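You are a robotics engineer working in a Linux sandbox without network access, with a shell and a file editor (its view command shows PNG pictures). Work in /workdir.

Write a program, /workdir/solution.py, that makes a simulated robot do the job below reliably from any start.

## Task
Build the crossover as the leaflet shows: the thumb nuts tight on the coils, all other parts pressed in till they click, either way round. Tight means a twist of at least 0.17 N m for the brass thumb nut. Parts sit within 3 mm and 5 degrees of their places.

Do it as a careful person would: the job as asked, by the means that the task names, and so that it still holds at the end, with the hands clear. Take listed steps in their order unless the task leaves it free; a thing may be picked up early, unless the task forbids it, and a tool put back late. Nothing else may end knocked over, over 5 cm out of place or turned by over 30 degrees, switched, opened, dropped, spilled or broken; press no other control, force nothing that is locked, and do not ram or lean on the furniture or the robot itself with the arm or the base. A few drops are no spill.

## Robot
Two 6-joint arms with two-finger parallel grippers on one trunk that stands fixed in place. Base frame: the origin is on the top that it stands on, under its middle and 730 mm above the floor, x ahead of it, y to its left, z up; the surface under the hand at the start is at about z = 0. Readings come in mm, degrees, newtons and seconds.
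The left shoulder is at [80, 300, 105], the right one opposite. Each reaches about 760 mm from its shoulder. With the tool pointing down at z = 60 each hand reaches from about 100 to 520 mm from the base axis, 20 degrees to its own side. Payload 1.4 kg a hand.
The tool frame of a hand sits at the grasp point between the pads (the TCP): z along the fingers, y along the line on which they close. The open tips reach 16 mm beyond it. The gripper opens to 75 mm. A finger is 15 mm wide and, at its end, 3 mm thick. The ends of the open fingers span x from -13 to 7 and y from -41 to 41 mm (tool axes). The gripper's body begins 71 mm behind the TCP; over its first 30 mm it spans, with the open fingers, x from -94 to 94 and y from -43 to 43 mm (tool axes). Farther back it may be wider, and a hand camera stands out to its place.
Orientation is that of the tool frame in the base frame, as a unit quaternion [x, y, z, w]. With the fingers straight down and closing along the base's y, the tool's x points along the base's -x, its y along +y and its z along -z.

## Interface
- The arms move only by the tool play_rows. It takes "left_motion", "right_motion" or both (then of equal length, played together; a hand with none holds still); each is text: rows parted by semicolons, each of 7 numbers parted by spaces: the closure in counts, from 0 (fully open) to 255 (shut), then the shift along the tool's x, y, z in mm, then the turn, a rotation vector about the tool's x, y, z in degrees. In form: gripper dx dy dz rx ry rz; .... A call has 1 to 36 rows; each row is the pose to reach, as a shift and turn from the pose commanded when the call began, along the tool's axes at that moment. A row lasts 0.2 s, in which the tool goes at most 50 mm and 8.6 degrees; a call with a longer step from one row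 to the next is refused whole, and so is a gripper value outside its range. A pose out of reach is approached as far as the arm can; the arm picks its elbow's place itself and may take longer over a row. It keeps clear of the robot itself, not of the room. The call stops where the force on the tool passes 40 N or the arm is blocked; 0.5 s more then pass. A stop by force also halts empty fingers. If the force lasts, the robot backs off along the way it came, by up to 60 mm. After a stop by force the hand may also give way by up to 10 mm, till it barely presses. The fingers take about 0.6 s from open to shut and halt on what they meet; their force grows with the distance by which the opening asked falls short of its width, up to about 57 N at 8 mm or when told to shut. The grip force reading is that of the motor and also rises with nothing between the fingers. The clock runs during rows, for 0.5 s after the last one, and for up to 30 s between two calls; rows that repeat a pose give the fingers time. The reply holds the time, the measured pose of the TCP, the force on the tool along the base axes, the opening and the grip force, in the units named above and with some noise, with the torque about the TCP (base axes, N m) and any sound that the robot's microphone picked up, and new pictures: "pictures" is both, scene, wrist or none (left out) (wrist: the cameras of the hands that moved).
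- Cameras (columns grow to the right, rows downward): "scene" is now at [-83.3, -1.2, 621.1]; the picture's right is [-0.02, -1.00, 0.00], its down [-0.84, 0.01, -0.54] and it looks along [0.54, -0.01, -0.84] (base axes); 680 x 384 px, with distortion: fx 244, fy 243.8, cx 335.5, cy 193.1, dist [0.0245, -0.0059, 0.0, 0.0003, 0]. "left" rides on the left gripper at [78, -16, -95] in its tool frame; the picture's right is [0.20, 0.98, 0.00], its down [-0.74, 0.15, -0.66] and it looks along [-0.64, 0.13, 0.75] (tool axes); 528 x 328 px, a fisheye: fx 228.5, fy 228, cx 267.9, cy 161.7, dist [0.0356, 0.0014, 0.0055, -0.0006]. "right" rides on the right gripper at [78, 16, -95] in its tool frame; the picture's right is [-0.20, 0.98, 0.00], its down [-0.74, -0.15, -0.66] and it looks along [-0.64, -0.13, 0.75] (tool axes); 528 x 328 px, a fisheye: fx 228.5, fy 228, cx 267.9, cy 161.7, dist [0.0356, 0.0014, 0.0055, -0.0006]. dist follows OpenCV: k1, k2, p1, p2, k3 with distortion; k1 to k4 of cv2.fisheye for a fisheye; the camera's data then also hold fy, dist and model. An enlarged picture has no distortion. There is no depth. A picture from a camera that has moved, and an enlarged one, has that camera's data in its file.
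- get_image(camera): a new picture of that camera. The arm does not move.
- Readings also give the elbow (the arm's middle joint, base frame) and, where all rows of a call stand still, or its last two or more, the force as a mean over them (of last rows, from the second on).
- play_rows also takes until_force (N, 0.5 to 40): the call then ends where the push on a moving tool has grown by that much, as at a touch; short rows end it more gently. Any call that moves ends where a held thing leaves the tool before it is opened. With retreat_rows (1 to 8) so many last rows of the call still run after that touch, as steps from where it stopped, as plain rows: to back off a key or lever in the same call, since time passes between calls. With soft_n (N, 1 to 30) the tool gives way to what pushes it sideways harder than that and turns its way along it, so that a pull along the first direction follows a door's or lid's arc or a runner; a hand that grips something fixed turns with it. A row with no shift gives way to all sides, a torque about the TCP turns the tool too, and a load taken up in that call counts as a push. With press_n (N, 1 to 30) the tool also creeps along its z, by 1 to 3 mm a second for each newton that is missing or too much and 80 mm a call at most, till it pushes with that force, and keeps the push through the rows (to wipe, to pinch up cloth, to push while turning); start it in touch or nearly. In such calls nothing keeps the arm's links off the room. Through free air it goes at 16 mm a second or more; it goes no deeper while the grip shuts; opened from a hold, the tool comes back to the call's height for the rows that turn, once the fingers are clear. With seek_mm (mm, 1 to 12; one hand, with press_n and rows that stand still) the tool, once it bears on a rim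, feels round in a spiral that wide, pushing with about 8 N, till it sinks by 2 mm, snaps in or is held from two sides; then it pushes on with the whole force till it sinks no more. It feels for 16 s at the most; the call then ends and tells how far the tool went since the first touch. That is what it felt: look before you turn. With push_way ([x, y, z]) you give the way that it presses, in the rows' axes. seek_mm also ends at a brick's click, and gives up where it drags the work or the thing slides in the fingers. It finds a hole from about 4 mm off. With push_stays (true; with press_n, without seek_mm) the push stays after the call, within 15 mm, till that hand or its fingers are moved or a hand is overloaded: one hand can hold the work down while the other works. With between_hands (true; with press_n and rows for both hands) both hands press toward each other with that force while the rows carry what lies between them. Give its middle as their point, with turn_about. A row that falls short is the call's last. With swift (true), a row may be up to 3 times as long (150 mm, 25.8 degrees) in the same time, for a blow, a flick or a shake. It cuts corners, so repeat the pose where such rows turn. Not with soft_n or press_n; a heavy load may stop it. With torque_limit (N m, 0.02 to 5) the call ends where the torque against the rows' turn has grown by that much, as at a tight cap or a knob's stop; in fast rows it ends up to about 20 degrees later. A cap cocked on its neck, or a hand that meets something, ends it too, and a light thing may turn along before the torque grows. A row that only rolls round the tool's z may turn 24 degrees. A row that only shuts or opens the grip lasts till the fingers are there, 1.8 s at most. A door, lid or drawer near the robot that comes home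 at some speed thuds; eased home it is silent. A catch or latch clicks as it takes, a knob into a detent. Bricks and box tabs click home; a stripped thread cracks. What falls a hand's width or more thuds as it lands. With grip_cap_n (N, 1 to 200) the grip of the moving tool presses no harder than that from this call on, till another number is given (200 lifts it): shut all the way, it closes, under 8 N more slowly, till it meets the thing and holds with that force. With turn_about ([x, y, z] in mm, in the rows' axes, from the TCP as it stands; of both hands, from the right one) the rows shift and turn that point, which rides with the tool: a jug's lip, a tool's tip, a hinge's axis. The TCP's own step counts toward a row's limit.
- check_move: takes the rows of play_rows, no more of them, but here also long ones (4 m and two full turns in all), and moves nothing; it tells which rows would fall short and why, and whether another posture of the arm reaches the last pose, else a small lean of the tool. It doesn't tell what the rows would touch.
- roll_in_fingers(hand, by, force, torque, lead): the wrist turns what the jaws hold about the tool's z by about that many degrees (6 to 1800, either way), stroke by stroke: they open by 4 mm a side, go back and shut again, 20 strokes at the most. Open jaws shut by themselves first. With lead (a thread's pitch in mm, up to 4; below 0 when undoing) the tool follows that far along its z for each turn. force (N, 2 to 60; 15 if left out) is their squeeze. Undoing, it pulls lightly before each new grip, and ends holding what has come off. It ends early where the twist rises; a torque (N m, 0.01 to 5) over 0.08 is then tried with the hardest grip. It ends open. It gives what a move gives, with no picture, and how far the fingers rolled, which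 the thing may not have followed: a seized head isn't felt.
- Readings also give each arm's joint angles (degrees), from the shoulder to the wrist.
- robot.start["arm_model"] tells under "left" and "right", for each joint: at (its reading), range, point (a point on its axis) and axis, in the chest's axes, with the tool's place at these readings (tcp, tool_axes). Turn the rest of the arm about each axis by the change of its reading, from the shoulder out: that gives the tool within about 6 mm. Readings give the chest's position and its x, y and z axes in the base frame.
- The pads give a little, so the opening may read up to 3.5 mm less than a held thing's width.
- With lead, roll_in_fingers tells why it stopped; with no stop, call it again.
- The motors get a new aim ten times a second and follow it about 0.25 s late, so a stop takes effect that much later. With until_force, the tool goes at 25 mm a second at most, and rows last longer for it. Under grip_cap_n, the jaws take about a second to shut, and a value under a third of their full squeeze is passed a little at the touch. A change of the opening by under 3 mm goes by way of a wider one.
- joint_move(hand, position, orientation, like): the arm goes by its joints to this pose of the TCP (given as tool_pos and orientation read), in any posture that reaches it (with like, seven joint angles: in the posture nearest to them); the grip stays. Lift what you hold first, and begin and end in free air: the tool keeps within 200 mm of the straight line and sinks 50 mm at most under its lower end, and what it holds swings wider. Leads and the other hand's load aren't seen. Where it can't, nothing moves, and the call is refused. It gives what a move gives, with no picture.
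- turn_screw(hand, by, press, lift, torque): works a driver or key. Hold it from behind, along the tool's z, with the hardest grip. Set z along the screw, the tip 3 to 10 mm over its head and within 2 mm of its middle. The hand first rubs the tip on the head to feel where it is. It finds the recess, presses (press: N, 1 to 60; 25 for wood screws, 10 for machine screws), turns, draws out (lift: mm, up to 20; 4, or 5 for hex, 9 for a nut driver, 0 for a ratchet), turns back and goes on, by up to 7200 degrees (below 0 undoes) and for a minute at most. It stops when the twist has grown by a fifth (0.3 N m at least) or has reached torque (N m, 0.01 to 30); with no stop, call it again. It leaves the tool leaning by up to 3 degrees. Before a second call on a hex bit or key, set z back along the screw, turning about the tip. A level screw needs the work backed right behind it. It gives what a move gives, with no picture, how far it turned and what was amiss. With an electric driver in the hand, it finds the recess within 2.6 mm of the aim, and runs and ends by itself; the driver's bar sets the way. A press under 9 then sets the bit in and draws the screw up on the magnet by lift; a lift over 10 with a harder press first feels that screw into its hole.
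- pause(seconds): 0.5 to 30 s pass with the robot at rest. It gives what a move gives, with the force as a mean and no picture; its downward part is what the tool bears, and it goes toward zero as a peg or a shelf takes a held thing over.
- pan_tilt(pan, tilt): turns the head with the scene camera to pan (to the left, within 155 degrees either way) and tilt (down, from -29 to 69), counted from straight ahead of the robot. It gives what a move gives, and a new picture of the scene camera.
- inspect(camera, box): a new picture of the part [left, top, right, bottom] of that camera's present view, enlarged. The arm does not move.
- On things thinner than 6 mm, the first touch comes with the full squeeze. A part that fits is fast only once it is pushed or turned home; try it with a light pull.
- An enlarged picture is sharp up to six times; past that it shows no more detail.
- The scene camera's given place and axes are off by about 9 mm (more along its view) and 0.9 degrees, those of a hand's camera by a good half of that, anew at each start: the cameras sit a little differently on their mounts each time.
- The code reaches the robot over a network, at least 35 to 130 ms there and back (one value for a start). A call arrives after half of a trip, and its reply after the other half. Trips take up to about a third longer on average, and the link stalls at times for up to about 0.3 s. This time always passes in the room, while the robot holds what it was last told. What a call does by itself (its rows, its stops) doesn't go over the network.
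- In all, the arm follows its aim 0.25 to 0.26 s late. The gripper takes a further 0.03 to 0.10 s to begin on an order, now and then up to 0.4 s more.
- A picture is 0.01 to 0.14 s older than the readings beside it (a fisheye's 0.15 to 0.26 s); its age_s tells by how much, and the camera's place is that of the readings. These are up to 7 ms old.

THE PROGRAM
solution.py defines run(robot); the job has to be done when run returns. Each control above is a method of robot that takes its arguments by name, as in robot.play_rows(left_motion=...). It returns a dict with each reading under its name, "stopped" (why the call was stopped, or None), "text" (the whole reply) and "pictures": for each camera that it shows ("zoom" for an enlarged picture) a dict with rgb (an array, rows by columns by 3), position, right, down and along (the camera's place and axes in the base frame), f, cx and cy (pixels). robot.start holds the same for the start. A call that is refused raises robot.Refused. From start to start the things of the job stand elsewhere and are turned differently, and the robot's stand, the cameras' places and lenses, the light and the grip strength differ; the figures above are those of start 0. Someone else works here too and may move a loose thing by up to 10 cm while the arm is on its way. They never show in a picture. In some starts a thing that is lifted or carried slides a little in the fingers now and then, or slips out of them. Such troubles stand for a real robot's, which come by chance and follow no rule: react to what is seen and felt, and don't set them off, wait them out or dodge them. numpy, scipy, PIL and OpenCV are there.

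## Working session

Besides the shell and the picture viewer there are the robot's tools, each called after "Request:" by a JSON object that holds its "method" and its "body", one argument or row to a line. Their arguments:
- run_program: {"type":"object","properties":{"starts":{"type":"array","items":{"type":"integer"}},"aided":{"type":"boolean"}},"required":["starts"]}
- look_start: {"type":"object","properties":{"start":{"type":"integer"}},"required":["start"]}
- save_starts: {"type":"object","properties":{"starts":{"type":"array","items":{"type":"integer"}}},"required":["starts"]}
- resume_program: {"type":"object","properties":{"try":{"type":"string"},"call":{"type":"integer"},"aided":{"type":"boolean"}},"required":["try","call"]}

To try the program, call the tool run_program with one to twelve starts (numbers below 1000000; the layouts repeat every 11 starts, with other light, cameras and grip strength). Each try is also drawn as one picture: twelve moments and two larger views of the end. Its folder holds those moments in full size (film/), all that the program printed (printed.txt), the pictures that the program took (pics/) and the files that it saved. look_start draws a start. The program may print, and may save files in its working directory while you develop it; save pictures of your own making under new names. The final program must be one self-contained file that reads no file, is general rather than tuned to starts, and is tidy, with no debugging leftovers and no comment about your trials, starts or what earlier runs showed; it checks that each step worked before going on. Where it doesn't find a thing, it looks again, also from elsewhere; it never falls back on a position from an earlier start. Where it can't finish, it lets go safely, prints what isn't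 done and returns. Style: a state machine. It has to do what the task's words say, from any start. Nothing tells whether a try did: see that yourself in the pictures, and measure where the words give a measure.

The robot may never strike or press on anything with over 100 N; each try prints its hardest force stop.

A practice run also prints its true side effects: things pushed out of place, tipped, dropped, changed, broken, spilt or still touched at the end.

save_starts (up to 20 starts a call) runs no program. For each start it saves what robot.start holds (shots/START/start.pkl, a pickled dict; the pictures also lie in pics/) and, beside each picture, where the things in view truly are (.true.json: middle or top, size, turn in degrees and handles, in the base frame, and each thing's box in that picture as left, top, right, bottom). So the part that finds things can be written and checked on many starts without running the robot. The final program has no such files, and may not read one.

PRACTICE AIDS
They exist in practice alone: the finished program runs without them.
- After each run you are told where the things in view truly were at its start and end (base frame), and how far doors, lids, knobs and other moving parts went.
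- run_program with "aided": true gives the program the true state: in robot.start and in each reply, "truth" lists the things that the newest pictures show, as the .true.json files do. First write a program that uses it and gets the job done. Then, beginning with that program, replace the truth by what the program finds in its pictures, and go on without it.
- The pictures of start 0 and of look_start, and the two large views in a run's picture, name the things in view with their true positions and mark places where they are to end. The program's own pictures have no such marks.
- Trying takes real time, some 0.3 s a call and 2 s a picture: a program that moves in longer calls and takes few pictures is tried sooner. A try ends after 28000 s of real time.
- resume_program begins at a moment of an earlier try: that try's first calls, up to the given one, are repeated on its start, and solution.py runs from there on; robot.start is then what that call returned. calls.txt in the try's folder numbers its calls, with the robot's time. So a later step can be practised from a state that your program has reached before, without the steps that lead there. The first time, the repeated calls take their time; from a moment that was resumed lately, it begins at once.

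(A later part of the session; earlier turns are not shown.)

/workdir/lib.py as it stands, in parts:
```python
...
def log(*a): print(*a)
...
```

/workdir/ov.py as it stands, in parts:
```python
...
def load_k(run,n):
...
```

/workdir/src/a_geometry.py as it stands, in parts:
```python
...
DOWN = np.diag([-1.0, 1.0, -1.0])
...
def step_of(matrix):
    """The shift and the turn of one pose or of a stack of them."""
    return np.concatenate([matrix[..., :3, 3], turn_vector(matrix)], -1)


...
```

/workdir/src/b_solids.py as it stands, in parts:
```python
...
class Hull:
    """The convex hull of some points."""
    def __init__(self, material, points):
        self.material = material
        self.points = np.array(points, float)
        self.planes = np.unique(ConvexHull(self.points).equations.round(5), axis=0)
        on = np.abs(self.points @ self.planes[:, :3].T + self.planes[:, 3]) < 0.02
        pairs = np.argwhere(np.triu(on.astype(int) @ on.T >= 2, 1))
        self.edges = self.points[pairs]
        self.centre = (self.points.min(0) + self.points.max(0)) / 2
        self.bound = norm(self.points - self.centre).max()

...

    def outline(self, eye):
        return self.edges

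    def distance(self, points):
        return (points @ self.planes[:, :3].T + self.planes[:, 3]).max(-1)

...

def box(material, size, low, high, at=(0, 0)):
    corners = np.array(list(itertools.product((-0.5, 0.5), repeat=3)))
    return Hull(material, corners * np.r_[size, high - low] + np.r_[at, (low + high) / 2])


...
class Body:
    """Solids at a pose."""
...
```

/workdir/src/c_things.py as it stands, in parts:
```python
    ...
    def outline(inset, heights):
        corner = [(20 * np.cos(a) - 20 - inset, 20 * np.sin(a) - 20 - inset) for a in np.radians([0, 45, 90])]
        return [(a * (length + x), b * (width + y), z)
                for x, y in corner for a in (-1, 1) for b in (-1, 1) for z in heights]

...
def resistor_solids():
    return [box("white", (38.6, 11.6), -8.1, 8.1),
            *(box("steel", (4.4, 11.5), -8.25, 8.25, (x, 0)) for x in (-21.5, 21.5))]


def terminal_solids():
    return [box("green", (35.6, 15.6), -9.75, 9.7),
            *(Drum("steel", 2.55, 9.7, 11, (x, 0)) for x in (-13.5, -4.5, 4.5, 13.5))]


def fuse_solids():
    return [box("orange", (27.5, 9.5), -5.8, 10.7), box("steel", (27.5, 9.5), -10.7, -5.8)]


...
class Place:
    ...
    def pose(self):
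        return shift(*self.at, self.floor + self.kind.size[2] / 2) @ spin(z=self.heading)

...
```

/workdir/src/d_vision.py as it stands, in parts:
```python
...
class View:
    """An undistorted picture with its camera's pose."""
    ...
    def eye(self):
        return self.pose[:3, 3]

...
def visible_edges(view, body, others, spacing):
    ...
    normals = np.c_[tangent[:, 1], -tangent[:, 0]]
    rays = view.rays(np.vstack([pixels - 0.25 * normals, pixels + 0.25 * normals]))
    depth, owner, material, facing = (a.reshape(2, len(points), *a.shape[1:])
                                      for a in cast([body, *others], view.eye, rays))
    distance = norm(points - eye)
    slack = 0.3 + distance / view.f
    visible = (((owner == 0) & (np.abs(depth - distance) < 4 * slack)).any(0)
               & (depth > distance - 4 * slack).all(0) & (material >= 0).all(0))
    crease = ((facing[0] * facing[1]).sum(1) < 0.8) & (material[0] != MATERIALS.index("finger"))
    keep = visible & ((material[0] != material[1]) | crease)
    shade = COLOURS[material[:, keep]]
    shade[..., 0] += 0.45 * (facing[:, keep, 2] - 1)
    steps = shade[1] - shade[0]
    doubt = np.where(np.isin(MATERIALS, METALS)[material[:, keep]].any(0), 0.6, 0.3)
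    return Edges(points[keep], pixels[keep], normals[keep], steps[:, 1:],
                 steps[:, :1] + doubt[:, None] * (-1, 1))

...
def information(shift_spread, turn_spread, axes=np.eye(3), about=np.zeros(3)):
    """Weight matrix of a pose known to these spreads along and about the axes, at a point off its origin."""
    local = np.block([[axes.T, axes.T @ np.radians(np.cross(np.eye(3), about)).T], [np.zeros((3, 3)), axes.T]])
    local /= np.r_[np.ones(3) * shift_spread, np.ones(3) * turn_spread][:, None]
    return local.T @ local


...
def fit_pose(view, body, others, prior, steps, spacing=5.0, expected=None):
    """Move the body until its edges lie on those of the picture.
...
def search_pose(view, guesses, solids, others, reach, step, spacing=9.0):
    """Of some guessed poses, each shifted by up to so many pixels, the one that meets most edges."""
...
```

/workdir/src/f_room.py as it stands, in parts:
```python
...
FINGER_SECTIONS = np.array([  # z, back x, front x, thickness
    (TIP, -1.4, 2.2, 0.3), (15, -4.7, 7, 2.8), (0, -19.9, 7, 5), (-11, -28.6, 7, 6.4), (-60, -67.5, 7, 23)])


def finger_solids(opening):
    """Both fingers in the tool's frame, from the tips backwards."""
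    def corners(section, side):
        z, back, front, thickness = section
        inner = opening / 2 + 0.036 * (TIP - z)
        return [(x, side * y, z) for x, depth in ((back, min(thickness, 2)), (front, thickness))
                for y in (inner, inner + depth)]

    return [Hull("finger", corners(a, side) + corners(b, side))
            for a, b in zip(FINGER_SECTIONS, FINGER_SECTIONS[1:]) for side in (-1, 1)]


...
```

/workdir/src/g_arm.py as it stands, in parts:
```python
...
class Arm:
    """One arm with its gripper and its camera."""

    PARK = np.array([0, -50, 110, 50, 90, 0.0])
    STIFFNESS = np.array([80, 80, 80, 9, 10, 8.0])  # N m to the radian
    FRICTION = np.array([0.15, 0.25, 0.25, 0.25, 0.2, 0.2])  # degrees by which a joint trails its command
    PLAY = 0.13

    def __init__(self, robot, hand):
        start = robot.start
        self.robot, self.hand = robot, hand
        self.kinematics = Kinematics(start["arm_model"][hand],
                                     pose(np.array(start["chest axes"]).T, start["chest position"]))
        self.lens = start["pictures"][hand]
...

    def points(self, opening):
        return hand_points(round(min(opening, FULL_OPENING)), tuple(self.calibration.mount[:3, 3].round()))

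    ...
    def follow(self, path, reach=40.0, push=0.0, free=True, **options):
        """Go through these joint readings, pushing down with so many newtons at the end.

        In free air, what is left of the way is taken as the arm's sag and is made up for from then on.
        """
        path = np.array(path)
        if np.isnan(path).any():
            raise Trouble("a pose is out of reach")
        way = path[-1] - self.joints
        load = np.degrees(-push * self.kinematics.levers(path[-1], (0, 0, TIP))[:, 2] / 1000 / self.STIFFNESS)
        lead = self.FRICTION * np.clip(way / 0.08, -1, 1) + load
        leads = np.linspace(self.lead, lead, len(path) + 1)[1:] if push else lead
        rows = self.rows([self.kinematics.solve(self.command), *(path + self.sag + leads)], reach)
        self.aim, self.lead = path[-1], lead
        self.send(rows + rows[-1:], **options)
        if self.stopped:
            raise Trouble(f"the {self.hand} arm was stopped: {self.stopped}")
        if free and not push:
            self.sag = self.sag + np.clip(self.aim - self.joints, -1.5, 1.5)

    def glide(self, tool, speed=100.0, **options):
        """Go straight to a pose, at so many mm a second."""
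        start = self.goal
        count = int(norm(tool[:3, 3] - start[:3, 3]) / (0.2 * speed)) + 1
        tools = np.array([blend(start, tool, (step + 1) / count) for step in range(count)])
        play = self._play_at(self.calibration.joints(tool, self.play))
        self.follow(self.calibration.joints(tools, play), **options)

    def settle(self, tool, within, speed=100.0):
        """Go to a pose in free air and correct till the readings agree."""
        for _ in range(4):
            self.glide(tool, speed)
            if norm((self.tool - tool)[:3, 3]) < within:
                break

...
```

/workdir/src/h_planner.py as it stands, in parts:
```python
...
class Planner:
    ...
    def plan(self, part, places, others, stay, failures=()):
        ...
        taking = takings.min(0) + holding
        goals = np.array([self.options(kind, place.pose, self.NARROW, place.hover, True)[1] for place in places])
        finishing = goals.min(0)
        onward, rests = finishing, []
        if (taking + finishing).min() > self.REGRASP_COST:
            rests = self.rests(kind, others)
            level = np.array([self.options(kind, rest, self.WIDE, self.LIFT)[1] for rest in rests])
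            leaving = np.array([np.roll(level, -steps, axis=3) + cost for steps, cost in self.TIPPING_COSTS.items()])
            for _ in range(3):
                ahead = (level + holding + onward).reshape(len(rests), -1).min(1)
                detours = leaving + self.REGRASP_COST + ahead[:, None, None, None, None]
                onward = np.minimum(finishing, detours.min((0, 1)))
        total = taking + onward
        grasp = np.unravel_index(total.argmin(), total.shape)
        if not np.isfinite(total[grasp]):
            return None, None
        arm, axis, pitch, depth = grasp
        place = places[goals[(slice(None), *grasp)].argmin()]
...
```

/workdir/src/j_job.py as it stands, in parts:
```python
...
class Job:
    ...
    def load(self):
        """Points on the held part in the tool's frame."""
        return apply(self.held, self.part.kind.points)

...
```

View /workdir/v/m.png

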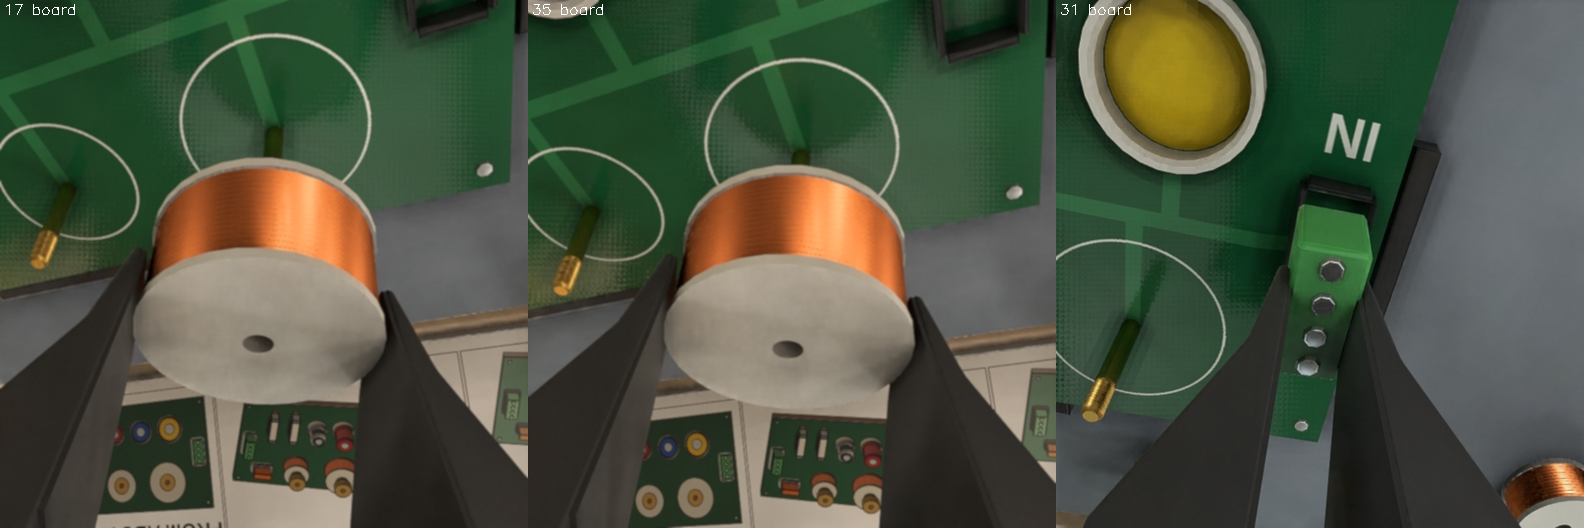

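```bash
cd /workdir && python - <<'E'
import re
def sub(f,a,b):
    s=open(f).read(); assert s.count(a)==1,(f,a,s.count(a)); open(f,'w').write(s.replace(a,b))
f='src/b_solids.py'
sub(f,'''        self.edges = self.points[pairs]
''','''        self.edges, self.sides = self.points[pairs], on[pairs].all(1)
''')
sub(f,'''    def outline(self, eye):
        return self.edges

    def distance(self, points):
        return (points @''','''    def outline(self, eye):
        return self.edges[self.sides @ (self.planes @ np.r_[eye, 1] > 0)]

    def distance(self, points):
        return (points @''')
sub(f,'''def box(material, size, low, high, at=(0, 0)):
    corners = np.array(list(itertools.product((-0.5, 0.5), repeat=3)))
    return Hull(material, corners * np.r_[size, high - low] + np.r_[at, (low + high) / 2])
''','''def box(material, size, low, high, at=(0, 0), bevel=0.0):
    signs = np.array(list(itertools.product((-1, 1), repeat=3)))
    corners = signs[:, None] * (np.r_[size, high - low] / 2 - bevel * (1 - np.eye(3)))
    return Hull(material, np.unique(corners.reshape(-1, 3), axis=0) + np.r_[at, (low + high) / 2])
''')
f='src/d_vision.py'
sub(f,'''    crease = ((facing[0] * facing[1]).sum(1) < 0.8)''','''    crease = ((facing[0] * facing[1]).sum(1) < 0.55)''')
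f='src/c_things.py'
sub(f,'''    return [box("white", (38.6, 11.6), -8.1, 8.1),
            *(box("steel", (4.4, 11.5), -8.25, 8.25, (x, 0)) for x in (-21.5, 21.5))]''','''    return [box("white", (39, 12), -8.5, 8.5, bevel=0.6),
            *(box("steel", (4.5, 12), -8.5, 8.5, (x, 0), 0.6) for x in (-21.75, 21.75))]''')
sub(f,'''box("green", (35.6, 15.6), -9.75, 9.7),''','''box("green", (36, 16), -10, 10, bevel=0.6),''')
sub(f,'''[box("orange", (27.5, 9.5), -5.8, 10.7), box("steel", (27.5, 9.5), -10.7, -5.8)]''','''[box("orange", (28, 10), -5.5, 11, bevel=0.6), box("steel", (28, 10), -11, -5.5, bevel=0.6)]''')
f='src/f_room.py'
sub(f,'''def finger_solids(opening):''','''PALM = [box("finger", (77, 200), -80, -57, (-31.5, 0))]


def finger_solids(opening):''')
sub(f,''' (-60, -67.5, 7, 23)])

''',''' (-60, -67.5, 7, 23)])''')
sub(f,'''23)])
PALM''','''23)])
PALM''')
f='src/g_arm.py'
sub(f,'''    FRICTION = np.array([0.15, 0.25, 0.25, 0.25, 0.2, 0.2])''','''    FRICTION = np.array([0.15, 0.15, 0.28, 0.23, 0.15, 0.15])''')
sub(f,'''        lead = self.FRICTION * np.clip(way / 0.08, -1, 1) + load
''','''        lead = np.clip(0.8 * way, -self.FRICTION, self.FRICTION) + load
''')
sub(f,'''            self.sag = self.sag + np.clip(self.aim - self.joints, -1.5, 1.5)
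''','''            gain = np.interp(np.abs(way).max(), (3, 15), (0.4, 0.7))
            self.sag = np.clip(self.sag + gain * np.clip(self.aim - self.joints, -2, 2), -3, 3)
''')
sub(f,'''        In free air, what is left of the way is taken as the arm's sag and is made up for from then on.''','''        In free air, a share of what is left of the way is taken as sag and made up for from then on.''')
sub(f,'''        for _ in range(4):
            self.glide(tool, speed)''','''        for _ in range(3):
            self.glide(tool, speed)''')
sub(f,'''    def points(self, opening):''','''    def find_mount(self, views):
        """Place the camera on the hand by the fingers, which alone stay sharp in the mean of its pictures."""
        views = [view for view in views if view.f == views[0].f and (view.middle == views[0].middle).all()]
        grey = np.mean([view.rgb for view in views], axis=0).max(-1)
        tool = pose(DOWN, (0, 0, 100))
        view = View(dict(rgb=np.dstack([grey] * 3), f=views[0].f, cx=views[0].middle[0], cy=views[0].middle[1]),
                    tool @ self.drawn_mount)
        fingers, others = finger_solids(self.opening), [Body(PALM, tool), Body([box("mat", (1e4, 1e4), -1, 0)], np.eye(4))]
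        guess = search_pose(view, [tool], fingers, others, 36, 2, 5)
        fit = fit_pose(view, Body(fingers, guess), others, information(6, 0.3), (2, 1.3, 0.8), 4, tool)
        log('  fingers', round(fit.support, 2), step_of(inverse(view.pose) @ fit.pose))  #DEV
        if fit.support > 0.6:
            self.calibration.mount = inverse(fit.pose) @ view.pose
        return fit.support > 0.6

    def points(self, opening):''')
E
export OMP_NUM_THREADS=1; cat > tmount.py <<'E'
from ov import *
class A: pass
for run in ('021_start0','021_start3','021_start5','021_start9'):
    s=pickle.load(open(f'shots/{run[9:]}/start.pkl','rb')); r=A(); r.start=s
    for hand,ns in (('left',range(1,8)),('right',range(8,15))):
        a=Arm(r,hand); V=[load_k(run,n)['view'] for n in ns]; print(run,hand,step_of(inverse(a.drawn_mount)))
        for k in (1,3,7): a.find_mount(V[:k])
        a.find_mount(V[3:])
E
grep -n "def log\|^log" lib.py; python tmount.py
```

```text
49:def log(*a): print(*a)
021_start0 left [ -0.42  -2.3  124.04  34.13  27.89 -74.6 ]
  fingers 0.77 [ -3.05  -4.52 131.54  33.65  27.21 -75.04]
  fingers 0.77 [ -3.13  -4.61 132.    33.56  27.12 -75.15]
  fingers 0.78 [ -3.09  -4.6  131.94  33.63  27.05 -75.11]
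  fingers 0.71 [ -2.99  -4.82 131.86  33.92  27.27 -74.95]
021_start0 right [  0.73  -0.81 124.02  29.37  36.26 -96.79]
  fingers 0.88 [  1.21  -4.43 132.79  28.61  35.55 -96.78]
  fingers 0.8 [  1.15  -4.6  133.13  28.62  35.5  -96.84]
  fingers 0.84 [  1.21  -4.59 133.01  28.58  35.55 -96.78]
  fingers 0.83 [  1.22  -4.63 133.14  28.51  35.54 -96.79]
021_start3 left [ -0.15  -2.01 123.71  34.44  27.83 -74.84]
  fingers 0.8 [  0.4   -5.43 123.75  33.64  27.21 -75.24]
  fingers 0.82 [  0.44  -5.38 123.71  33.62  27.16 -75.18]
  fingers 0.89 [  0.49  -5.38 123.71  33.67  27.13 -75.15]
  fingers 0.89 [  0.55  -5.36 123.69  33.74  27.09 -75.08]
021_start3 right [  0.55  -2.42 122.98  29.5   36.21 -96.89]
  fingers 0.9 [  2.29   2.58 126.17  28.56  35.57 -96.9 ]
  fingers 0.86 [  2.26   2.52 126.29  28.59  35.57 -96.97]
  fingers 0.88 [  2.27   2.52 126.21  28.48  35.6  -96.96]
  fingers 0.87 [  2.25   2.46 126.23  28.47  35.69 -96.99]
021_start5 left [  0.32  -2.87 123.49  34.4   27.97 -74.71]
  fingers 0.8 [ -3.4   -5.57 128.24  33.91  27.84 -75.3 ]
  fingers 0.77 [ -3.4   -5.61 128.79  33.8   27.48 -75.3 ]
  fingers 0.85 [ -3.33  -5.6  128.69  33.91  27.45 -75.22]
  fingers 0.87 [ -3.3   -5.63 128.64  33.98  27.48 -75.16]
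021_start5 right [ -1.3   -2.05 123.15  29.5   36.14 -96.76]
  fingers 0.94 [  2.68   0.03 117.71  28.66  35.81 -97.31]
  fingers 0.91 [  2.69   0.06 117.66  28.68  35.7  -97.33]
  fingers 0.92 [  2.68  -0.   117.68  28.73  35.77 -97.29]
  fingers 0.9 [  2.67  -0.04 117.74  28.74  35.8  -97.3 ]
021_start9 left [ -0.36  -2.72 123.39  34.4   27.94 -74.76]
  fingers 0.82 [  1.33  -1.11 125.69  32.78  27.22 -75.09]
  fingers 0.72 [  1.32  -1.14 125.71  32.78  27.22 -75.07]
  fingers 0.84 [  1.28  -1.07 125.73  32.82  27.17 -75.14]
  fingers 0.83 [  1.32  -1.08 125.77  32.95  27.09 -75.08]
021_start9 right [ -0.93  -1.25 123.85  29.44  36.23 -96.83]
  fingers 0.88 [ -2.95  -6.82 116.88  28.55  34.8  -96.98]
  fingers 0.73 [ -2.91  -6.89 116.94  28.83  34.78 -96.94]
  fingers 0.85 [ -2.95  -6.95 116.99  28.53  34.82 -96.98]
  fingers 0.78 [ -2.93  -7.04 117.08  28.53  34.89 -96.95]
```

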